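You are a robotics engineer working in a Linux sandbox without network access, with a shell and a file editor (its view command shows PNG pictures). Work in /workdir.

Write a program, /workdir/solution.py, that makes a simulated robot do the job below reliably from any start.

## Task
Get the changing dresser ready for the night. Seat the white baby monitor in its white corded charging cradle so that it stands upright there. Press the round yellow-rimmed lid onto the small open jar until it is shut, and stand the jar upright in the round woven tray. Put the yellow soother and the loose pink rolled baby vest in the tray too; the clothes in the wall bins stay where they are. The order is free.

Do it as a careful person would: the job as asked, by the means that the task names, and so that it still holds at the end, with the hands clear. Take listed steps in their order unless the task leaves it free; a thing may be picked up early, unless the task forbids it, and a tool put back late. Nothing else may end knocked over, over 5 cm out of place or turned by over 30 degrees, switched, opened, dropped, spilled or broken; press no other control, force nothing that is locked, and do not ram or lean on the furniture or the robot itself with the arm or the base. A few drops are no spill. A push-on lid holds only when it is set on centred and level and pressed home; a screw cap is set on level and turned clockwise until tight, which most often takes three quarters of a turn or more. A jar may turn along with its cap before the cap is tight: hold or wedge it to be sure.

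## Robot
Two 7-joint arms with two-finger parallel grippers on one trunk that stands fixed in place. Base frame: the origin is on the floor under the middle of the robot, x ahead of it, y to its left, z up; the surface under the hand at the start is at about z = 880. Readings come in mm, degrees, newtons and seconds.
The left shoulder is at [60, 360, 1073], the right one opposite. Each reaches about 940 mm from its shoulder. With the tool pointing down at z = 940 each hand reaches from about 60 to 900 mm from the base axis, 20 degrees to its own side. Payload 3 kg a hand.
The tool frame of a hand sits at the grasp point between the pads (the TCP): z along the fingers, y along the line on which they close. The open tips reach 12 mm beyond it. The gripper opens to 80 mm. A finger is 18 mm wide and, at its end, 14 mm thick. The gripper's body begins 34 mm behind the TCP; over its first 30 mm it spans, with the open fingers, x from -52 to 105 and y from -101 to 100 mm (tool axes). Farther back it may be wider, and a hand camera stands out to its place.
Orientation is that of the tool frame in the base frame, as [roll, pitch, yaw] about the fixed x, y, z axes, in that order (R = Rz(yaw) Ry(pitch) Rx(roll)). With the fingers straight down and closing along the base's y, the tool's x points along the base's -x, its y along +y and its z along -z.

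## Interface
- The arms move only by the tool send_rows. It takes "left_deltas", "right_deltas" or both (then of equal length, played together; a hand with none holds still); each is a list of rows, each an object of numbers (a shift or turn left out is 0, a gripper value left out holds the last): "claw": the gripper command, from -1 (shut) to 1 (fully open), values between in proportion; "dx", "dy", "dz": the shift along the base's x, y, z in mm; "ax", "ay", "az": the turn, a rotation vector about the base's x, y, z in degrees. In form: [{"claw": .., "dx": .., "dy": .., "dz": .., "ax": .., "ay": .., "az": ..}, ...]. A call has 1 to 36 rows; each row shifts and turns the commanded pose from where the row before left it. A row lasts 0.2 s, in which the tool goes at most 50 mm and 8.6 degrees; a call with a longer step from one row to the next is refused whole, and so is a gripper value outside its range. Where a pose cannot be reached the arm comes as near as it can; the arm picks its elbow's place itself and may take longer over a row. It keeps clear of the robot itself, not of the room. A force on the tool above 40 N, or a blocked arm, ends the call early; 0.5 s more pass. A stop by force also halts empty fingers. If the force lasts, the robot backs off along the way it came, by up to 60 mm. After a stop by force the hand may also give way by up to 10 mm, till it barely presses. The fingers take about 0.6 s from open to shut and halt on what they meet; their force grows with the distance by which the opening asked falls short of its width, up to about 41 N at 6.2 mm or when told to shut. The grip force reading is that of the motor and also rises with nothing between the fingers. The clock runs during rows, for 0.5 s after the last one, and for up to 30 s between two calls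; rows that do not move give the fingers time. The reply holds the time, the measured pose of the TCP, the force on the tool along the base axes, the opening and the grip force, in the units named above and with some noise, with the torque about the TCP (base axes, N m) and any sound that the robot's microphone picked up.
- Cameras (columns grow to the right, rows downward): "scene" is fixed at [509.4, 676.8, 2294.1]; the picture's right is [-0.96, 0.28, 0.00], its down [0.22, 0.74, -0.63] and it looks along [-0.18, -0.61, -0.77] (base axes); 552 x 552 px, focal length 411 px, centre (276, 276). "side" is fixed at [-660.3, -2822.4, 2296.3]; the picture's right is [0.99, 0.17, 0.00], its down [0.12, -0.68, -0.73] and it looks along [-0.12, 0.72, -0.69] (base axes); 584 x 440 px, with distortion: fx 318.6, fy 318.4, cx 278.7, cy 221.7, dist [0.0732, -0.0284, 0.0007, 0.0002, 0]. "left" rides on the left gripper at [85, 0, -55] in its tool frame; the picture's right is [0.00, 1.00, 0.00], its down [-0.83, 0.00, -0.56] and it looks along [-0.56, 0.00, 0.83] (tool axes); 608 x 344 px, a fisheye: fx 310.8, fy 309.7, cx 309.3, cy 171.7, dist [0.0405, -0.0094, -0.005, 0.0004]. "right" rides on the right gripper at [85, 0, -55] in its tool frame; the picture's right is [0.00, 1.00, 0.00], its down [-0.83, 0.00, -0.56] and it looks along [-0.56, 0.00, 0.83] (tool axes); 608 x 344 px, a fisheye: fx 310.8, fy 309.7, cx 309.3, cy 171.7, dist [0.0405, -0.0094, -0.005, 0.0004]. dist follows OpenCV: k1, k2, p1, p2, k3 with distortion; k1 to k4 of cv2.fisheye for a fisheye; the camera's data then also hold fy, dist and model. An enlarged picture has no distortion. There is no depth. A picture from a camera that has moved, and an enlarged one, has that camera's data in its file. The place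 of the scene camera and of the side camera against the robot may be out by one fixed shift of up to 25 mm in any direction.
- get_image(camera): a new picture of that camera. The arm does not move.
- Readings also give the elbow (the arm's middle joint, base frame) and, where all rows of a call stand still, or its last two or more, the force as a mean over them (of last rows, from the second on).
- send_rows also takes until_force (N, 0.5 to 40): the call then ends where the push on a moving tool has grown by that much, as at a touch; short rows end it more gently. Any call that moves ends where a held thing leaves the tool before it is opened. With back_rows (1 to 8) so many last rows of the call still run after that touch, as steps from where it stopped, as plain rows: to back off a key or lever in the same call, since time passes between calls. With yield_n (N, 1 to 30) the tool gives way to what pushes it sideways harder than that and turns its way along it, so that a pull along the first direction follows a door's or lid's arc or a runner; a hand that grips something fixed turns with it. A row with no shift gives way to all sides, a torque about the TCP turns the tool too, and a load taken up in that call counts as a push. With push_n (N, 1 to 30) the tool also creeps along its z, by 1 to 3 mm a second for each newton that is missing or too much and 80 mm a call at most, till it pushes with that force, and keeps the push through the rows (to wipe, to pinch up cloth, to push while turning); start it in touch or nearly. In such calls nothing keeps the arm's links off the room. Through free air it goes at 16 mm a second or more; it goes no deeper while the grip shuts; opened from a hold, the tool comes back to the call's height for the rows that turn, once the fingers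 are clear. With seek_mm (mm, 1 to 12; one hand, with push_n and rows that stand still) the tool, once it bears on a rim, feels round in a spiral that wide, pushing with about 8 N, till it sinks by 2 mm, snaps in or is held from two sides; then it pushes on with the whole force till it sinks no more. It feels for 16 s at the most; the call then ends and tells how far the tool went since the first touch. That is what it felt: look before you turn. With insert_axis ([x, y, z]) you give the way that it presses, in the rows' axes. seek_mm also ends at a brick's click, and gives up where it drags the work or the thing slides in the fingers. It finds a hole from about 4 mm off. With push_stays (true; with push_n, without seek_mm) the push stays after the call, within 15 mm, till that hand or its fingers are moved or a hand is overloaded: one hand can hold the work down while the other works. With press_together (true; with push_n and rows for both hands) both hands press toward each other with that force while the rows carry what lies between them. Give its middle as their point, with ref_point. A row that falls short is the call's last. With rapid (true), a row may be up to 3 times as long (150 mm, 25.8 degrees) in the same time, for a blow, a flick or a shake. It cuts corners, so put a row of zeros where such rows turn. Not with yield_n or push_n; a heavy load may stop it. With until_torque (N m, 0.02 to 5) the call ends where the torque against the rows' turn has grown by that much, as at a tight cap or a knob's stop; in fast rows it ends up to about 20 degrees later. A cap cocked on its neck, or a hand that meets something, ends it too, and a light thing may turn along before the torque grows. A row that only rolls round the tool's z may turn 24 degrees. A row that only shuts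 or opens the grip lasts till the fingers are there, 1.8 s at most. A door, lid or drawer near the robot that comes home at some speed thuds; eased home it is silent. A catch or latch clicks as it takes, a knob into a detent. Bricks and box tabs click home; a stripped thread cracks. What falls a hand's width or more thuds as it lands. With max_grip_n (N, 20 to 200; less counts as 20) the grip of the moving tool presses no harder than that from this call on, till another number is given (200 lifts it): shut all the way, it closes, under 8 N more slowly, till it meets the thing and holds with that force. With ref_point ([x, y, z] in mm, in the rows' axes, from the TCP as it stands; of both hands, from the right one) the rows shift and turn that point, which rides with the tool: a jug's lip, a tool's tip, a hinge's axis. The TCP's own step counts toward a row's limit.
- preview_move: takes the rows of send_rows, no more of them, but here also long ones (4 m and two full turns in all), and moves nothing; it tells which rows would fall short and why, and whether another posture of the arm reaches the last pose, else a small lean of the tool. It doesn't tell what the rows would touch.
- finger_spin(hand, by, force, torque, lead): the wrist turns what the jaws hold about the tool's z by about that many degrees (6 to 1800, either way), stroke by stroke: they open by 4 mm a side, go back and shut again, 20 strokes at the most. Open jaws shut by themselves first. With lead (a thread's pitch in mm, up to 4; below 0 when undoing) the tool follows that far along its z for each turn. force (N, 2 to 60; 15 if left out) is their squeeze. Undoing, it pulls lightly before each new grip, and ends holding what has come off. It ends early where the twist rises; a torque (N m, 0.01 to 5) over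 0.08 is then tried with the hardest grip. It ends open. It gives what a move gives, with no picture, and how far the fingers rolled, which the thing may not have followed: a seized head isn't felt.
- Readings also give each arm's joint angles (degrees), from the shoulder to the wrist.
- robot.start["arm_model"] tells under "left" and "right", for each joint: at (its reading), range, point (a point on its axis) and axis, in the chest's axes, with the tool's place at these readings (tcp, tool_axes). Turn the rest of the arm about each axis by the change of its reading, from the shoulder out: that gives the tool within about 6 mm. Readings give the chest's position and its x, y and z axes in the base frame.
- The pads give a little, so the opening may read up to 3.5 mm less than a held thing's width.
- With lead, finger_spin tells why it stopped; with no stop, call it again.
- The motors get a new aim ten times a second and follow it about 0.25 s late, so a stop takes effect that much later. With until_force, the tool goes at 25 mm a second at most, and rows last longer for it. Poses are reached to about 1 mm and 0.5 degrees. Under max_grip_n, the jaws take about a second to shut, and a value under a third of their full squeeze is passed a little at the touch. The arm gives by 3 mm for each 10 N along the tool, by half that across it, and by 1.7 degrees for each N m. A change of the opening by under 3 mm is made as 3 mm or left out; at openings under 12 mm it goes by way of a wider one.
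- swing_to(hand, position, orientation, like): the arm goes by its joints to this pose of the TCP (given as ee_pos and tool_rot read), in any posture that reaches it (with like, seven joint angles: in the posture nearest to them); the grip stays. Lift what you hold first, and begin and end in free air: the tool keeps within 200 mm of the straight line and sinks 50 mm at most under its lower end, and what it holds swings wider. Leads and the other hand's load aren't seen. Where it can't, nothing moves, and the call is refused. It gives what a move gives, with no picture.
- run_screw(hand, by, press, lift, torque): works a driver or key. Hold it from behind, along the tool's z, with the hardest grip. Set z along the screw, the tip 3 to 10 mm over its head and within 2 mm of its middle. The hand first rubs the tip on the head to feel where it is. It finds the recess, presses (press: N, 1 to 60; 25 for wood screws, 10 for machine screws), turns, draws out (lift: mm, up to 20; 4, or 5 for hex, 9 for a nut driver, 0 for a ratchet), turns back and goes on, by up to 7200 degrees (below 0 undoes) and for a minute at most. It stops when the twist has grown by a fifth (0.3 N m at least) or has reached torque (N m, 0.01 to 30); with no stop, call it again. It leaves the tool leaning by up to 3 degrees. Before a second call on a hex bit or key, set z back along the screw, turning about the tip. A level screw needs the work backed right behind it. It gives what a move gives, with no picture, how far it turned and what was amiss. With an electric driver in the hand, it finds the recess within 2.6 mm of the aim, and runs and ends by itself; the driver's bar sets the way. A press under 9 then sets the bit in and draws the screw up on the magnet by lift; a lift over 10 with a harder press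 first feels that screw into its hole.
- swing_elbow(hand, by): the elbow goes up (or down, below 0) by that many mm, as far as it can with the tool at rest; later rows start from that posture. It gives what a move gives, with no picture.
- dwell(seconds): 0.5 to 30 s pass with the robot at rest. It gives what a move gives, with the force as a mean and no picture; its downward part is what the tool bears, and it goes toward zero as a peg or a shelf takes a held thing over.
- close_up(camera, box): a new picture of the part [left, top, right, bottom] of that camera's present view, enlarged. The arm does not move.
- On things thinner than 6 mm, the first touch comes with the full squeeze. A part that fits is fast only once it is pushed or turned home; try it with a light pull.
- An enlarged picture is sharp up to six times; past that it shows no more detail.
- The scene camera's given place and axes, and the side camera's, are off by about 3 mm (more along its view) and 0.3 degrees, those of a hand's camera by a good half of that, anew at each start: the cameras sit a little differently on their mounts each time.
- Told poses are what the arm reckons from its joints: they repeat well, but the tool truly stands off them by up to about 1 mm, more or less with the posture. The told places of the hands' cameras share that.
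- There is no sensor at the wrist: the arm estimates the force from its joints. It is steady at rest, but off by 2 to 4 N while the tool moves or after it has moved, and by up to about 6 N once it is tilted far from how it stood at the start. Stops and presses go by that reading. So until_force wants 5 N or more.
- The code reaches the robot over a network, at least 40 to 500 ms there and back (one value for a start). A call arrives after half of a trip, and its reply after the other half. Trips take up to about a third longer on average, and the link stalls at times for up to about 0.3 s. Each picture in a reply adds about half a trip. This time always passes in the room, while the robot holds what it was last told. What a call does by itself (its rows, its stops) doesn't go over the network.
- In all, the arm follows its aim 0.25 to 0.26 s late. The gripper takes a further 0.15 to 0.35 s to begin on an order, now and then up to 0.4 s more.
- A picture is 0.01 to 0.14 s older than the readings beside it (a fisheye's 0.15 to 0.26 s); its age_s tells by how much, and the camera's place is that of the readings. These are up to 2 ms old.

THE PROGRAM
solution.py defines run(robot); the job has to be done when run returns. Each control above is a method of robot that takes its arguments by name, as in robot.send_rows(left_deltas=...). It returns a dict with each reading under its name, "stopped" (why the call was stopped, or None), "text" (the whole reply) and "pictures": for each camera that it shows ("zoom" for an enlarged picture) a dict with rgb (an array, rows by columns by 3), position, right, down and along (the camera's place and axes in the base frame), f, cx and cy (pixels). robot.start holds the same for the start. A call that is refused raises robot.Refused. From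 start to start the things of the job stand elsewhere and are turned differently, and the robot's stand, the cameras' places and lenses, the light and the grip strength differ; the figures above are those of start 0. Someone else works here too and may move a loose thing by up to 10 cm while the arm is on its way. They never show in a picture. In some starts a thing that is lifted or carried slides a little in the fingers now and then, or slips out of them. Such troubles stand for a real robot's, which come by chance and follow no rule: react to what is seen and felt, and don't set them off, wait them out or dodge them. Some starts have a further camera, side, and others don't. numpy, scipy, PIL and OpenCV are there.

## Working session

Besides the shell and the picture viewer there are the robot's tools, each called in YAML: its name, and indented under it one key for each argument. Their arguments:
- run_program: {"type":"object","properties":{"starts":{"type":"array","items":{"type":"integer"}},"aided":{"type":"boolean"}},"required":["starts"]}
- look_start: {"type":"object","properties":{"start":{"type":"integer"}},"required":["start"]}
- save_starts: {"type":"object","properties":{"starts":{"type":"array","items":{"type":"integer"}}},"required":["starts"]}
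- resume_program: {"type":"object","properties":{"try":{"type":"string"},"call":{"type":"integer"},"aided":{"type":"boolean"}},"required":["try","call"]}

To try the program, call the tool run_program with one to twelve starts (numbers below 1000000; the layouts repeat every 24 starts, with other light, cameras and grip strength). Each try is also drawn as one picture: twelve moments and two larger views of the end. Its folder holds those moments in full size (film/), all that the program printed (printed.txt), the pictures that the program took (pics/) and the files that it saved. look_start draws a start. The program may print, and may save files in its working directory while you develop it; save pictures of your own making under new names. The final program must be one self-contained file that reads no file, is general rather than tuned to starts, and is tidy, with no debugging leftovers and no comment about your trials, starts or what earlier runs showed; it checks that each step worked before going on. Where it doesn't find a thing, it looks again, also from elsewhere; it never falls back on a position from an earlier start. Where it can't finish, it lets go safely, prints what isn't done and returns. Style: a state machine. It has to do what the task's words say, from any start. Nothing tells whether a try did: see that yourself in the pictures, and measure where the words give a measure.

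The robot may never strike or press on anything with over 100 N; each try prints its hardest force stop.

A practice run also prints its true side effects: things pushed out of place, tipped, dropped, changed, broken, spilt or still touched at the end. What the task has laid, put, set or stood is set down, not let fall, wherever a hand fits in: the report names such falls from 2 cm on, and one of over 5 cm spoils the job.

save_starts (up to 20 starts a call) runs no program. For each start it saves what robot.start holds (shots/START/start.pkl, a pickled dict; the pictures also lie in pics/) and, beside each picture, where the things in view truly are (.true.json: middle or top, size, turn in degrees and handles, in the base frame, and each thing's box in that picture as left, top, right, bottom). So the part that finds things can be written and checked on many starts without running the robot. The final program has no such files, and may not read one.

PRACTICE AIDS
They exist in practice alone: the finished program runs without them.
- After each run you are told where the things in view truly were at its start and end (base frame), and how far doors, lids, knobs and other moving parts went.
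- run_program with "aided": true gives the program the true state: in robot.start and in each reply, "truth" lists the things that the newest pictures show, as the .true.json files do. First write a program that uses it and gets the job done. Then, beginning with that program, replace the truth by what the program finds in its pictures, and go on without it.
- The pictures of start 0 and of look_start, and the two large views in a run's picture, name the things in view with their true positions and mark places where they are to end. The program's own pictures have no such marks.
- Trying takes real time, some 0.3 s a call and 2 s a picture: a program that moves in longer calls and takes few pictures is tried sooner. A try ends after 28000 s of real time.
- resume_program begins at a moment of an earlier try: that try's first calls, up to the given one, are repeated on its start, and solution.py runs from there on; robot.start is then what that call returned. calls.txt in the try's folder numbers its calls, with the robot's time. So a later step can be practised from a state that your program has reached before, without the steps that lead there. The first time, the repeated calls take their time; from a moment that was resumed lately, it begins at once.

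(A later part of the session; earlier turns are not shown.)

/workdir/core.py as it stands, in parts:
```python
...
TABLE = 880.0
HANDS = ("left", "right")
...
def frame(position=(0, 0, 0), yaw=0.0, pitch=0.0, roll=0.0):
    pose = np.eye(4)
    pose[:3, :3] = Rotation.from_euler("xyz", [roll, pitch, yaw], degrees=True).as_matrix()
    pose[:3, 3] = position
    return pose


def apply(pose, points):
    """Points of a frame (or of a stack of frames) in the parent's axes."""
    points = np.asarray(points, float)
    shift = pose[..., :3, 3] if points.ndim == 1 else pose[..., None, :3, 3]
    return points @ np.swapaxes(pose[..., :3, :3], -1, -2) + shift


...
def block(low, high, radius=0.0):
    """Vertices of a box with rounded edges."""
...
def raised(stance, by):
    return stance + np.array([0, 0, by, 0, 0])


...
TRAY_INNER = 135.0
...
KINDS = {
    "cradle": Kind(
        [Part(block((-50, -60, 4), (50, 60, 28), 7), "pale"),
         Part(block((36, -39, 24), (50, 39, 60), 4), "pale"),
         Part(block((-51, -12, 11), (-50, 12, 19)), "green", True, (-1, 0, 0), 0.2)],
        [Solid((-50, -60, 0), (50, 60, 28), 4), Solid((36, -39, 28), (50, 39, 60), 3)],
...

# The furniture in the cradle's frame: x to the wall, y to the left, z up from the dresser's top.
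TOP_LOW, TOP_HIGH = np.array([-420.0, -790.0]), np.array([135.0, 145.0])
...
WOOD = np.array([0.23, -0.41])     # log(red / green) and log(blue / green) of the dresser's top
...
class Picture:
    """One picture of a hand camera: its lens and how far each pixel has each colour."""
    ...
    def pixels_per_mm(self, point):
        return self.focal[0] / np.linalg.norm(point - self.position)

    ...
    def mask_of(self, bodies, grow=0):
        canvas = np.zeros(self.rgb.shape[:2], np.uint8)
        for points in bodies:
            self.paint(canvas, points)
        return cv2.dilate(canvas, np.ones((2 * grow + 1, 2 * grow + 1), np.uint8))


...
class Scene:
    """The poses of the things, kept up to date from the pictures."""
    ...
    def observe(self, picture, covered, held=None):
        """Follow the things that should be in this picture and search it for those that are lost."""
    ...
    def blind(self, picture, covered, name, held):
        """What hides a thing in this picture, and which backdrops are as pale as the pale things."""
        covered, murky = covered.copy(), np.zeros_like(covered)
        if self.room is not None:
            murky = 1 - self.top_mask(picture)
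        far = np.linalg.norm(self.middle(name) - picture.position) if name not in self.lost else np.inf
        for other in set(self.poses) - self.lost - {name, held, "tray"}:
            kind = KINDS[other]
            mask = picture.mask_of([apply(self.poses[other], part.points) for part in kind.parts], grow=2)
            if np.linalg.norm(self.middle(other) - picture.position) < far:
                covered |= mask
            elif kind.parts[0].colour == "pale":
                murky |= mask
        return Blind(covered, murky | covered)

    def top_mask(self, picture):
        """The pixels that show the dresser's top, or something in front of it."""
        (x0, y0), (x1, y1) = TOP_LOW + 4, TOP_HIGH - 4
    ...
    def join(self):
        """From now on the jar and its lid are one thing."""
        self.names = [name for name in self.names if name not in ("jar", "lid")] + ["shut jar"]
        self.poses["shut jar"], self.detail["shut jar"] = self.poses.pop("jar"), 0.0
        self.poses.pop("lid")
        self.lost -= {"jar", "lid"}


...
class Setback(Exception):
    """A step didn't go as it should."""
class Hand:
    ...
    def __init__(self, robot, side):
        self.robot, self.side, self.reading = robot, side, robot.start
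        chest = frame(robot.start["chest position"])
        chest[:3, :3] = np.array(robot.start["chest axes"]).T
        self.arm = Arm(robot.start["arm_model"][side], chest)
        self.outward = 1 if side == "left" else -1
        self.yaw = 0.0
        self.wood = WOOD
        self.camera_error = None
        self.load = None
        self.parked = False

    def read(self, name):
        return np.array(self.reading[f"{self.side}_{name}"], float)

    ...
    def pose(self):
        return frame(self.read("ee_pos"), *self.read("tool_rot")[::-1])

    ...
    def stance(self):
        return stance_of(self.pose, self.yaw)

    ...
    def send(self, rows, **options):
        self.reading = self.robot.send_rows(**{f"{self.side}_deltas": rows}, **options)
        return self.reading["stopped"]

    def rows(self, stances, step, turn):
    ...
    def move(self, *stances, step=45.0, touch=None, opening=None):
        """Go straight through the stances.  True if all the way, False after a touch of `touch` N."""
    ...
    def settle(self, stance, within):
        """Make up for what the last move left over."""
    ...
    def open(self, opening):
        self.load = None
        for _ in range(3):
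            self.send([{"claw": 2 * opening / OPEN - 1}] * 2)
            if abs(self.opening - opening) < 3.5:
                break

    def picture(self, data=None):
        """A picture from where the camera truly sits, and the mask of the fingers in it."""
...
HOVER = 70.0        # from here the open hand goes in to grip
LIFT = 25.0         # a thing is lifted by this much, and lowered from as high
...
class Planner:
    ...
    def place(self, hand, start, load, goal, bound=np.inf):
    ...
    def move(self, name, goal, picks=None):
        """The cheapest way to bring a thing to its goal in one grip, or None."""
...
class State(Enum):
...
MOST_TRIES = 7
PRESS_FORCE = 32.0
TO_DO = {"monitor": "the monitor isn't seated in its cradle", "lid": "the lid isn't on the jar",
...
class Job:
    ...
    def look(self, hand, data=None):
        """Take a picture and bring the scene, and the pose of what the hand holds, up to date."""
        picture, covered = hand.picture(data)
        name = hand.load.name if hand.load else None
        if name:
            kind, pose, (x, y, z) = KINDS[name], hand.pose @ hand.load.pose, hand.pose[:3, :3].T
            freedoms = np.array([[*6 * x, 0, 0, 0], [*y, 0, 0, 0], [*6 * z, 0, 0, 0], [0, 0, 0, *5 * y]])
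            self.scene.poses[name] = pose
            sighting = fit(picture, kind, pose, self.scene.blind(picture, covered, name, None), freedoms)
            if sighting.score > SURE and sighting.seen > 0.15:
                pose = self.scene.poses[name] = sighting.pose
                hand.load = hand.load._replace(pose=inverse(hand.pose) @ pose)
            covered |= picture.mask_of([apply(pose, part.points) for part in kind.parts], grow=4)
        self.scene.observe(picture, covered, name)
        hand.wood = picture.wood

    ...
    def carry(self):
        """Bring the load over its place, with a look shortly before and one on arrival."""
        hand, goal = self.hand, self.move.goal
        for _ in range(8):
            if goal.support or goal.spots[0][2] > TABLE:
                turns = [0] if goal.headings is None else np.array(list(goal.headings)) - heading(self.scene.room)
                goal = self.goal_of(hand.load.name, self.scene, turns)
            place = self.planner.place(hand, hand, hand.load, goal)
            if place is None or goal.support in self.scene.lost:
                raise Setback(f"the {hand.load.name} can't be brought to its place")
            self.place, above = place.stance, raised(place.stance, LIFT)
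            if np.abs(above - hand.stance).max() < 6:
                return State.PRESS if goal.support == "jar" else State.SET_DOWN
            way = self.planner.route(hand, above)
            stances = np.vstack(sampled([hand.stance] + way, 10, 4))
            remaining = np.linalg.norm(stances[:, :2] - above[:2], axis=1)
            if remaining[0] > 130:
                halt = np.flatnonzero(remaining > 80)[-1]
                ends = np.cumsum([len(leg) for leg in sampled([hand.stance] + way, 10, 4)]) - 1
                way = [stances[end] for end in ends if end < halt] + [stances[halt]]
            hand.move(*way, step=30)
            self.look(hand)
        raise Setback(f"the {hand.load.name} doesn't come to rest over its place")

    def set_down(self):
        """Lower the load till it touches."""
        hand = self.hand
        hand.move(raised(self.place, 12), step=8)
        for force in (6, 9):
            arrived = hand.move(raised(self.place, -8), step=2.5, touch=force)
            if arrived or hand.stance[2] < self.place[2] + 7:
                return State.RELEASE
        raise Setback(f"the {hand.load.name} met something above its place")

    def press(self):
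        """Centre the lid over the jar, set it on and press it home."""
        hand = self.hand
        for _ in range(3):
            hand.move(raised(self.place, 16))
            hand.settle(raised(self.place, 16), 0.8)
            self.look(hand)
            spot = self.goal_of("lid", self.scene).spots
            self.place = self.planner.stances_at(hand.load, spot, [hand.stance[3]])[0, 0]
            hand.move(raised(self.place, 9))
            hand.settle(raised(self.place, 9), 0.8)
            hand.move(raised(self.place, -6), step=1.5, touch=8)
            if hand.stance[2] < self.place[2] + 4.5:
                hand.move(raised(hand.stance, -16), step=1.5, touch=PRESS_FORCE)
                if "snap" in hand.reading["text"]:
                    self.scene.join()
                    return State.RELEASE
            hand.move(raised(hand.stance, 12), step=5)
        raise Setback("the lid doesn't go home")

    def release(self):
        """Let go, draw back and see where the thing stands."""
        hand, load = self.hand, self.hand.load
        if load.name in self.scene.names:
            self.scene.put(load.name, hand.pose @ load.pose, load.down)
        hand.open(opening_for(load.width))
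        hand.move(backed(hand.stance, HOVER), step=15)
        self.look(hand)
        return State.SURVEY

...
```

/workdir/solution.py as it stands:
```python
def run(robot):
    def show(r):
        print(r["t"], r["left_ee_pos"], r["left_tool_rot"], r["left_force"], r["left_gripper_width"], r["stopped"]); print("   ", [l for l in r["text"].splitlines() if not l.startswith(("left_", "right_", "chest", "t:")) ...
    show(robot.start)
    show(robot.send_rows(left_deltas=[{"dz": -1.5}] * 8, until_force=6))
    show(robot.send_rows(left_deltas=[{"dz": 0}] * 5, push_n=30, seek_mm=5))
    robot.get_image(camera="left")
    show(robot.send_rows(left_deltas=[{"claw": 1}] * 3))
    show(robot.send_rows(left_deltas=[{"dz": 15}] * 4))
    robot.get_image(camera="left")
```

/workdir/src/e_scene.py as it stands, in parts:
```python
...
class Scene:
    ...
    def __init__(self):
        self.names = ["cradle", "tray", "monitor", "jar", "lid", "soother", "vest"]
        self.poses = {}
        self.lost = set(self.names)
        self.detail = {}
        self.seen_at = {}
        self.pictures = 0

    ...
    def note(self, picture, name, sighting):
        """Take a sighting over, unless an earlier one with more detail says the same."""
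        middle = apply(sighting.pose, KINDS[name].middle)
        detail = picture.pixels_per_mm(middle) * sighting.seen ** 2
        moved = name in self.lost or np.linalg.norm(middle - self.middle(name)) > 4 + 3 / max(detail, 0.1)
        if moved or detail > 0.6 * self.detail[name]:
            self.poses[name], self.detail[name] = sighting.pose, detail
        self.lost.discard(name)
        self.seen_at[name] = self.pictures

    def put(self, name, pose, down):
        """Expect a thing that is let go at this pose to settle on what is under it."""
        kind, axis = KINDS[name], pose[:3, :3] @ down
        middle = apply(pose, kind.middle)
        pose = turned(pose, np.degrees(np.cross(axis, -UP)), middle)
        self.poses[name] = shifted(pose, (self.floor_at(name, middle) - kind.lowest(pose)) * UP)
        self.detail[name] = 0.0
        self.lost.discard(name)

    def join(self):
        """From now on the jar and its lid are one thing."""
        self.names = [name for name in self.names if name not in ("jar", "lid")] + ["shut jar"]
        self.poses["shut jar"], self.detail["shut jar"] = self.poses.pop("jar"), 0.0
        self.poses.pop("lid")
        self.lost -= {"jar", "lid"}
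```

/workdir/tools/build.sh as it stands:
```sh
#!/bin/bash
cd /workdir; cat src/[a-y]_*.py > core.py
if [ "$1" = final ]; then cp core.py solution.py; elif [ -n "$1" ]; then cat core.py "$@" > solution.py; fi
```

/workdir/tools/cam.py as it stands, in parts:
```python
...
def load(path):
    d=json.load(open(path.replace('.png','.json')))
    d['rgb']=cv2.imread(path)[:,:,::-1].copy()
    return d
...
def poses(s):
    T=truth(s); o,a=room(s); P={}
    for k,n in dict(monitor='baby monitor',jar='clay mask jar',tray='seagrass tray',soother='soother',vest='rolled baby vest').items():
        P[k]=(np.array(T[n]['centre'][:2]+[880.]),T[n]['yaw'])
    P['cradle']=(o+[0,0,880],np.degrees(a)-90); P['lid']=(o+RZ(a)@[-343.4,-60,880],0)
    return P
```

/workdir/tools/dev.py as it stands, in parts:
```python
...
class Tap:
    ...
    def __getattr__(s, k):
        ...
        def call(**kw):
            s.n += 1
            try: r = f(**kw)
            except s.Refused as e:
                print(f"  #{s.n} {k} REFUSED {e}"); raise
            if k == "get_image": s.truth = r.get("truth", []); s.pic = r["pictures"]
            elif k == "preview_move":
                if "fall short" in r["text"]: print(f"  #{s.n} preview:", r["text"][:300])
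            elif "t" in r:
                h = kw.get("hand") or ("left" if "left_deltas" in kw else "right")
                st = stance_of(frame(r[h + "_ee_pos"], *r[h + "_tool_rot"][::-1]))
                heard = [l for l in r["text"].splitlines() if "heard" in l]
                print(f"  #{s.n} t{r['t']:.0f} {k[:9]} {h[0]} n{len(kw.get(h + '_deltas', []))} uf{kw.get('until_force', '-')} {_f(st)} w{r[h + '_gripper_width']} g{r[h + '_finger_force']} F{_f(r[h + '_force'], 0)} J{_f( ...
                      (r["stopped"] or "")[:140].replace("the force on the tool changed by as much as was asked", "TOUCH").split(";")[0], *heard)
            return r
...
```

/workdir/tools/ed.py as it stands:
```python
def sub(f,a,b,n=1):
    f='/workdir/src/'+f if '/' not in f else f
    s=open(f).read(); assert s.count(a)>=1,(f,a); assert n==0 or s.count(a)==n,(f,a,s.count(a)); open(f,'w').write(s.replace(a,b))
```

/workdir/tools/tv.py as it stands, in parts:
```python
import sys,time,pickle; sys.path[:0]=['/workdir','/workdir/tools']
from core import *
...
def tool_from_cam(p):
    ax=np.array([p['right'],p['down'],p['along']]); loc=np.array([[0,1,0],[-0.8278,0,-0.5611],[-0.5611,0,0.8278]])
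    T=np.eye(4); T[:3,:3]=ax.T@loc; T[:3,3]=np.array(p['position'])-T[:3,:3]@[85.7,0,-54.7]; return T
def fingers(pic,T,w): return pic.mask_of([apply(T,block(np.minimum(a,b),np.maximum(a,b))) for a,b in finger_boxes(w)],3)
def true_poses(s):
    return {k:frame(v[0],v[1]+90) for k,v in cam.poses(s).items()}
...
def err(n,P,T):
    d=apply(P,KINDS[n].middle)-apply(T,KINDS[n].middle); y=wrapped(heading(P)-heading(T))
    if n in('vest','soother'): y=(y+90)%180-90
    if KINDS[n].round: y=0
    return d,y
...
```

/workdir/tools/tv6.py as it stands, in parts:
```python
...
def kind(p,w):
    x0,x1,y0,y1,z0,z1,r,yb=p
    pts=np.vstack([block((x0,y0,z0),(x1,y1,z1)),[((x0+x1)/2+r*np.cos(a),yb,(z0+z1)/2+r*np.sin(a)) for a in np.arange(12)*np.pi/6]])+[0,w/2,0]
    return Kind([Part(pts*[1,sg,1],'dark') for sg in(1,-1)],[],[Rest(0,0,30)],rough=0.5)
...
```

```bash
cd /workdir && cat tools/ed.py && cat > /tmp/e1.py <<'E'
import sys; sys.path.insert(0,'/workdir/tools')
from ed import sub
# tray wall as a screen
sub('b_things.py','''# The furniture in the cradle's frame''','''TRAY_WALL = [apply(frame(yaw=yaw), block((TRAY_INNER, -30, 0), (151, 30, 48))) for yaw in range(0, 360, 22)]

# The furniture in the cradle's frame''')
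sub('e_scene.py','''            elif kind.parts[0].colour == "pale":
                murky |= mask
''','''            elif kind.parts[0].colour == "pale":
                murky |= mask
        if not {name, "tray"} & self.lost and name not in ("tray", held):
            pieces = apply(self.poses["tray"], TRAY_WALL)
            covered |= picture.mask_of(pieces[np.linalg.norm(pieces.mean(axis=1) - picture.position, axis=1) < far])
''')
sub('f_hand.py','''        self.parked = False

    def read''','''        self.parked = False
        self.snapped = False

    def read''')
sub('f_hand.py','''        return self.reading["stopped"]
''','''        self.snapped |= "snap" in self.reading["text"]
        return self.reading["stopped"]
''')
sub('h_job.py','''            self.place, above = place.stance, raised(place.stance, LIFT)
''','''            self.place, above = place.stance, raised(place.stance, HOVER - 10 if goal.support == "jar" else LIFT)
''')
sub('h_job.py','''        hand.move(raised(self.place, 12), step=8)
        for force in (6, 9):
            arrived = hand.move(raised(self.place, -8), step=2.5, touch=force)
            if arrived or hand.stance[2] < self.place[2] + 7:
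''','''        for force in (6, 9):
            arrived = hand.move(raised(self.place, -8), step=2.5, touch=force)
            if arrived or hand.stance[2] < self.place[2] + 9:
''')
s=open('/workdir/src/h_job.py').read()
a=s.index('    def press(self):'); b=s.index('    def release(self):')
s=s[:a]+'''    def press(self):
        """Set the lid on, feel for the middle if it stands on the rim, and press it home."""
        hand, home = self.hand, self.place[2]
        hand.snapped = False
        self.tries["presses"] += 1
        hand.move(raised(self.place, 14), step=10, touch=8)
        hand.settle(raised(self.place, 14), 0.8)
        if not hand.move(raised(self.place, -6), step=1.5, touch=8):
            if not hand.snapped and (hand.stance[2] > home + 4 or self.tries["presses"] > 1):
                hand.send([{"dz": 0}] * 5, push_n=30, seek_mm=5)
            if not hand.snapped and hand.stance[2] < home + 5:
                hand.move(raised(hand.stance, -22), step=1.5, touch=PRESS_FORCE)
        if hand.snapped:
            self.scene.join()
            return State.RELEASE
        hand.move(raised(hand.stance, LIFT), step=5)
        if self.tries["presses"] % 3 == 0:
            raise Setback("the lid doesn't go home")
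        return State.CARRY

'''+s[b:]
s=s.replace('PRESS_FORCE = 32.0','PRESS_FORCE = 35.0')
open('/workdir/src/h_job.py','w').write(s)
sub('h_job.py','[*y, 0, 0, 0]','[*3 * y, 0, 0, 0]')
E
python /tmp/e1.py && sed -i 's/heard = \[l for l in r\["text"\].splitlines() if "heard" in l\]/heard = [l for l in r["text"].splitlines() if "heard" in l or "first touch" in l]/' tools/dev.py && tools/build.sh tools/dev.py && python - <<'E'
import sys; sys.path.insert(0,'/workdir')
from core import *
print(np.array(TRAY_WALL).shape, apply(frame((1,2,3)),TRAY_WALL).shape)
E
cd tools && OMP_NUM_THREADS=1 timeout 100 python tv.py 2 5 | head
```

```text
def sub(f,a,b,n=1):
    f='/workdir/src/'+f if '/' not in f else f
    s=open(f).read(); assert s.count(a)>=1,(f,a); assert n==0 or s.count(a)==n,(f,a,s.count(a)); open(f,'w').write(s.replace(a,b))
(17, 8, 3) (17, 8, 3)
 2 1.1s | crad 2,2,0 s0.85| tray -3,2,0 s0.85| moni ---- | jar -1,3,0 s0.77| lid -1,3,0 s0.81| soot -2,1,0 s0.78| vest ---- 
 5 1.0s | crad 8,12,-1 s0.82 BAD| tray -0,4,0 s0.89| moni ---- | jar -6,-0,0 s0.89| lid ---- | soot -4,0,-5 s0.52| vest 1,0,-0 s0.91
```

View /workdir/view/a.jpg

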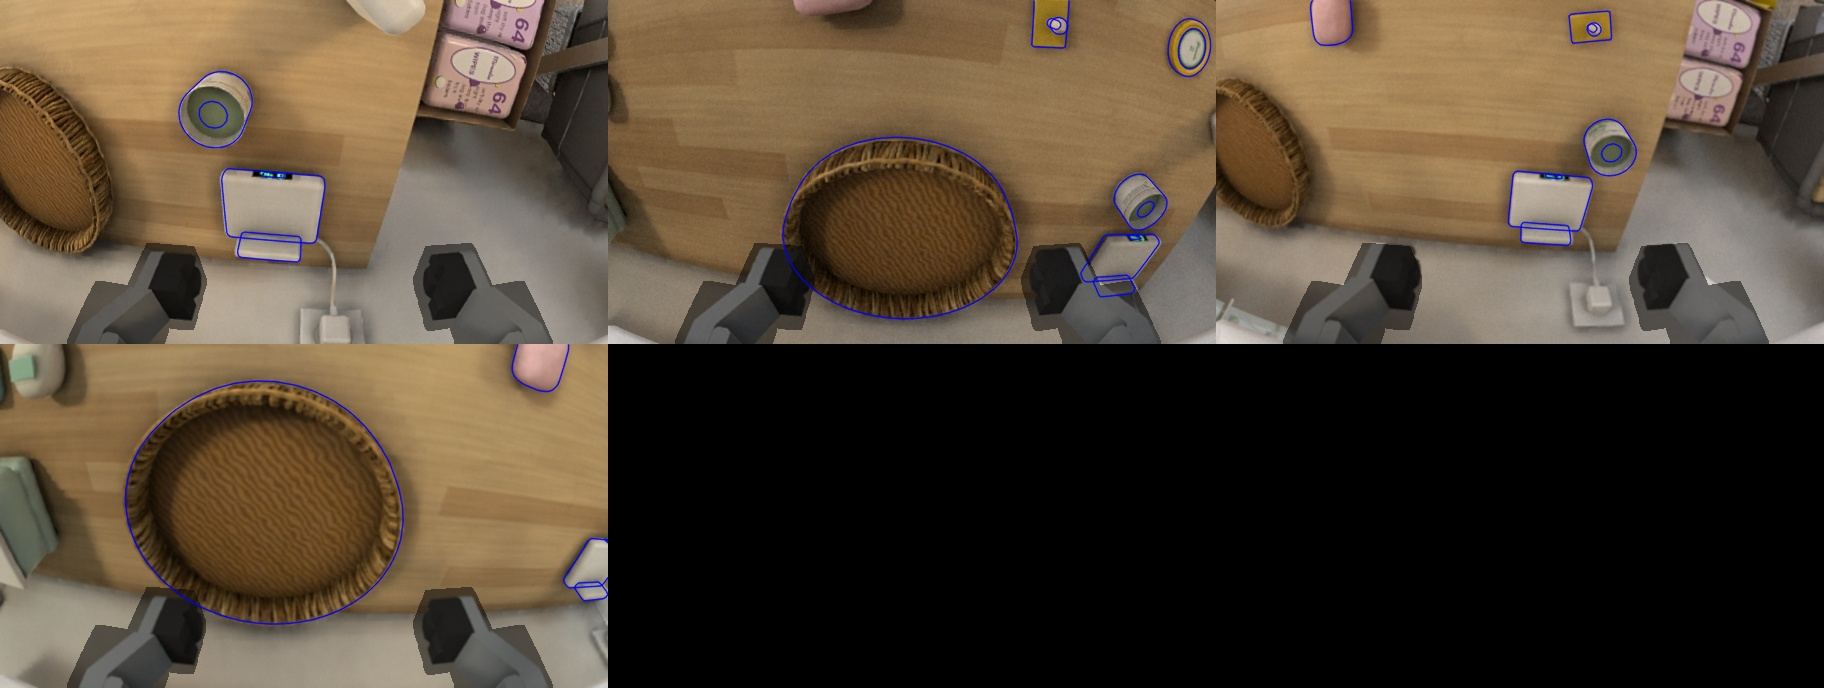

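```bash
cd /workdir/tools && cat > t4.py <<'E'
from tv import *
s=5
d=pickle.load(open(f'/workdir/shots/{s}/start.pkl','rb')); sc=Scene(); TP=true_poses(s)
note=sc.note
def n2(p,name,sg):
    print(name,np.round(sg[1:],2),err(name,sg.pose,TP[name]),p.pixels_per_mm(sg.pose[:3,3]),sc.detail.get(name)); note(p,name,sg)
sc.note=n2
for h in HANDS:
    pic=Picture(d['pictures'][h],WOOD); cov=fingers(pic,tool_from_cam(d['pictures'][h]),80); sc.observe(pic,cov)
E
timeout 100 python t4.py
```

```text
cradle [0.98 0.75 1.   0.79] (array([-3.2353585 , -0.95011477, -4.        ]), np.float64(-0.9046734769257796)) 0.620899418857296 None
jar [0.96 0.94 1.   0.89] (array([-5.55653377, -0.18070728,  0.        ]), 0) 0.6904233333999227 None
soother [0.83 0.64 1.   0.52] (array([-3.78864781,  0.0842488 ,  0.        ]), np.float64(-4.639182821305951)) 0.7837739789607587 None
vest [0.93 0.85 0.9  0.77] (array([-3.79075783,  2.46147142,  0.        ]), np.float64(4.294355867215899)) 0.6835019061258575 None
cradle [0.98 0.8  0.73 0.82] (array([ 7.80246452, 12.26532715, -4.        ]), np.float64(-0.6007136497894408)) 0.4627910432547356 0.6366098512881756
vest [0.97 0.94 0.74 0.91] (array([1.1244345 , 0.35530537, 0.        ]), np.float64(-0.22697982922144888)) 0.8276273634575563 0.5778244696136341
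tray [0.99 0.88 1.   0.89] (array([-0.01842827,  3.65182598,  0.        ]), 0) 0.8574331220269416 None
```

```bash
cd /workdir && cat > /tmp/e2.py <<'E'
import sys; sys.path.insert(0,'/workdir/tools')
from ed import sub
sub('e_scene.py','''        """Take a sighting over, unless an earlier one with more detail says the same."""
        middle = apply(sighting.pose, KINDS[name].middle)
        detail = picture.pixels_per_mm(middle) * sighting.seen ** 2
        moved = name in self.lost or np.linalg.norm(middle - self.middle(name)) > 4 + 3 / max(detail, 0.1)
        if moved or detail > 0.6 * self.detail[name]:
            self.poses[name], self.detail[name] = sighting.pose, detail
''','''        """Take a sighting over, unless an earlier one from a better place says about the same."""
        middle = apply(sighting.pose, KINDS[name].middle)
        doubt = 0.008 * np.sum((middle - picture.position) ** 2) / (picture.position[2] - TABLE) / sighting.seen ** 1.5
        moved = name not in self.poses or np.linalg.norm(middle - self.middle(name)) > 3 + 1.5 * doubt
        if moved or doubt < 1.4 * self.doubt[name]:
            self.poses[name], self.doubt[name] = sighting.pose, doubt
''')
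sub('e_scene.py','self.detail = {}','self.doubt = {}')
sub('e_scene.py','self.detail[name] = 0.0','self.doubt[name] = 5.0')
sub('e_scene.py','self.poses["shut jar"], self.detail["shut jar"] = self.poses.pop("jar"), 0.0','self.poses["shut jar"], self.doubt["shut jar"] = self.poses.pop("jar"), 5.0')
E
python /tmp/e2.py; grep -n "detail" src/*.py; tools/build.sh tools/dev.py; cd tools; OMP_NUM_THREADS=1 timeout 100 python tv.py 2 5 | head
```

```text
 2 1.1s | crad 2,2,0 s0.85| tray -3,2,0 s0.85| moni ---- | jar -2,-0,0 s0.77| lid -1,3,0 s0.81| soot -2,1,0 s0.78| vest ---- 
 5 0.9s | crad -3,-1,-1 s0.82| tray -0,4,0 s0.89| moni ---- | jar -6,-0,0 s0.89| lid ---- | soot -4,0,-5 s0.52| vest 1,0,-0 s0.91
```

```bash
cd /workdir && sed -i 's/moved = name not in self.poses or np.linalg.norm(middle/moved = name in self.lost or np.linalg.norm(middle/' src/e_scene.py && tools/build.sh tools/dev.py && python -c "import solution"
```

```text
(no output)
```

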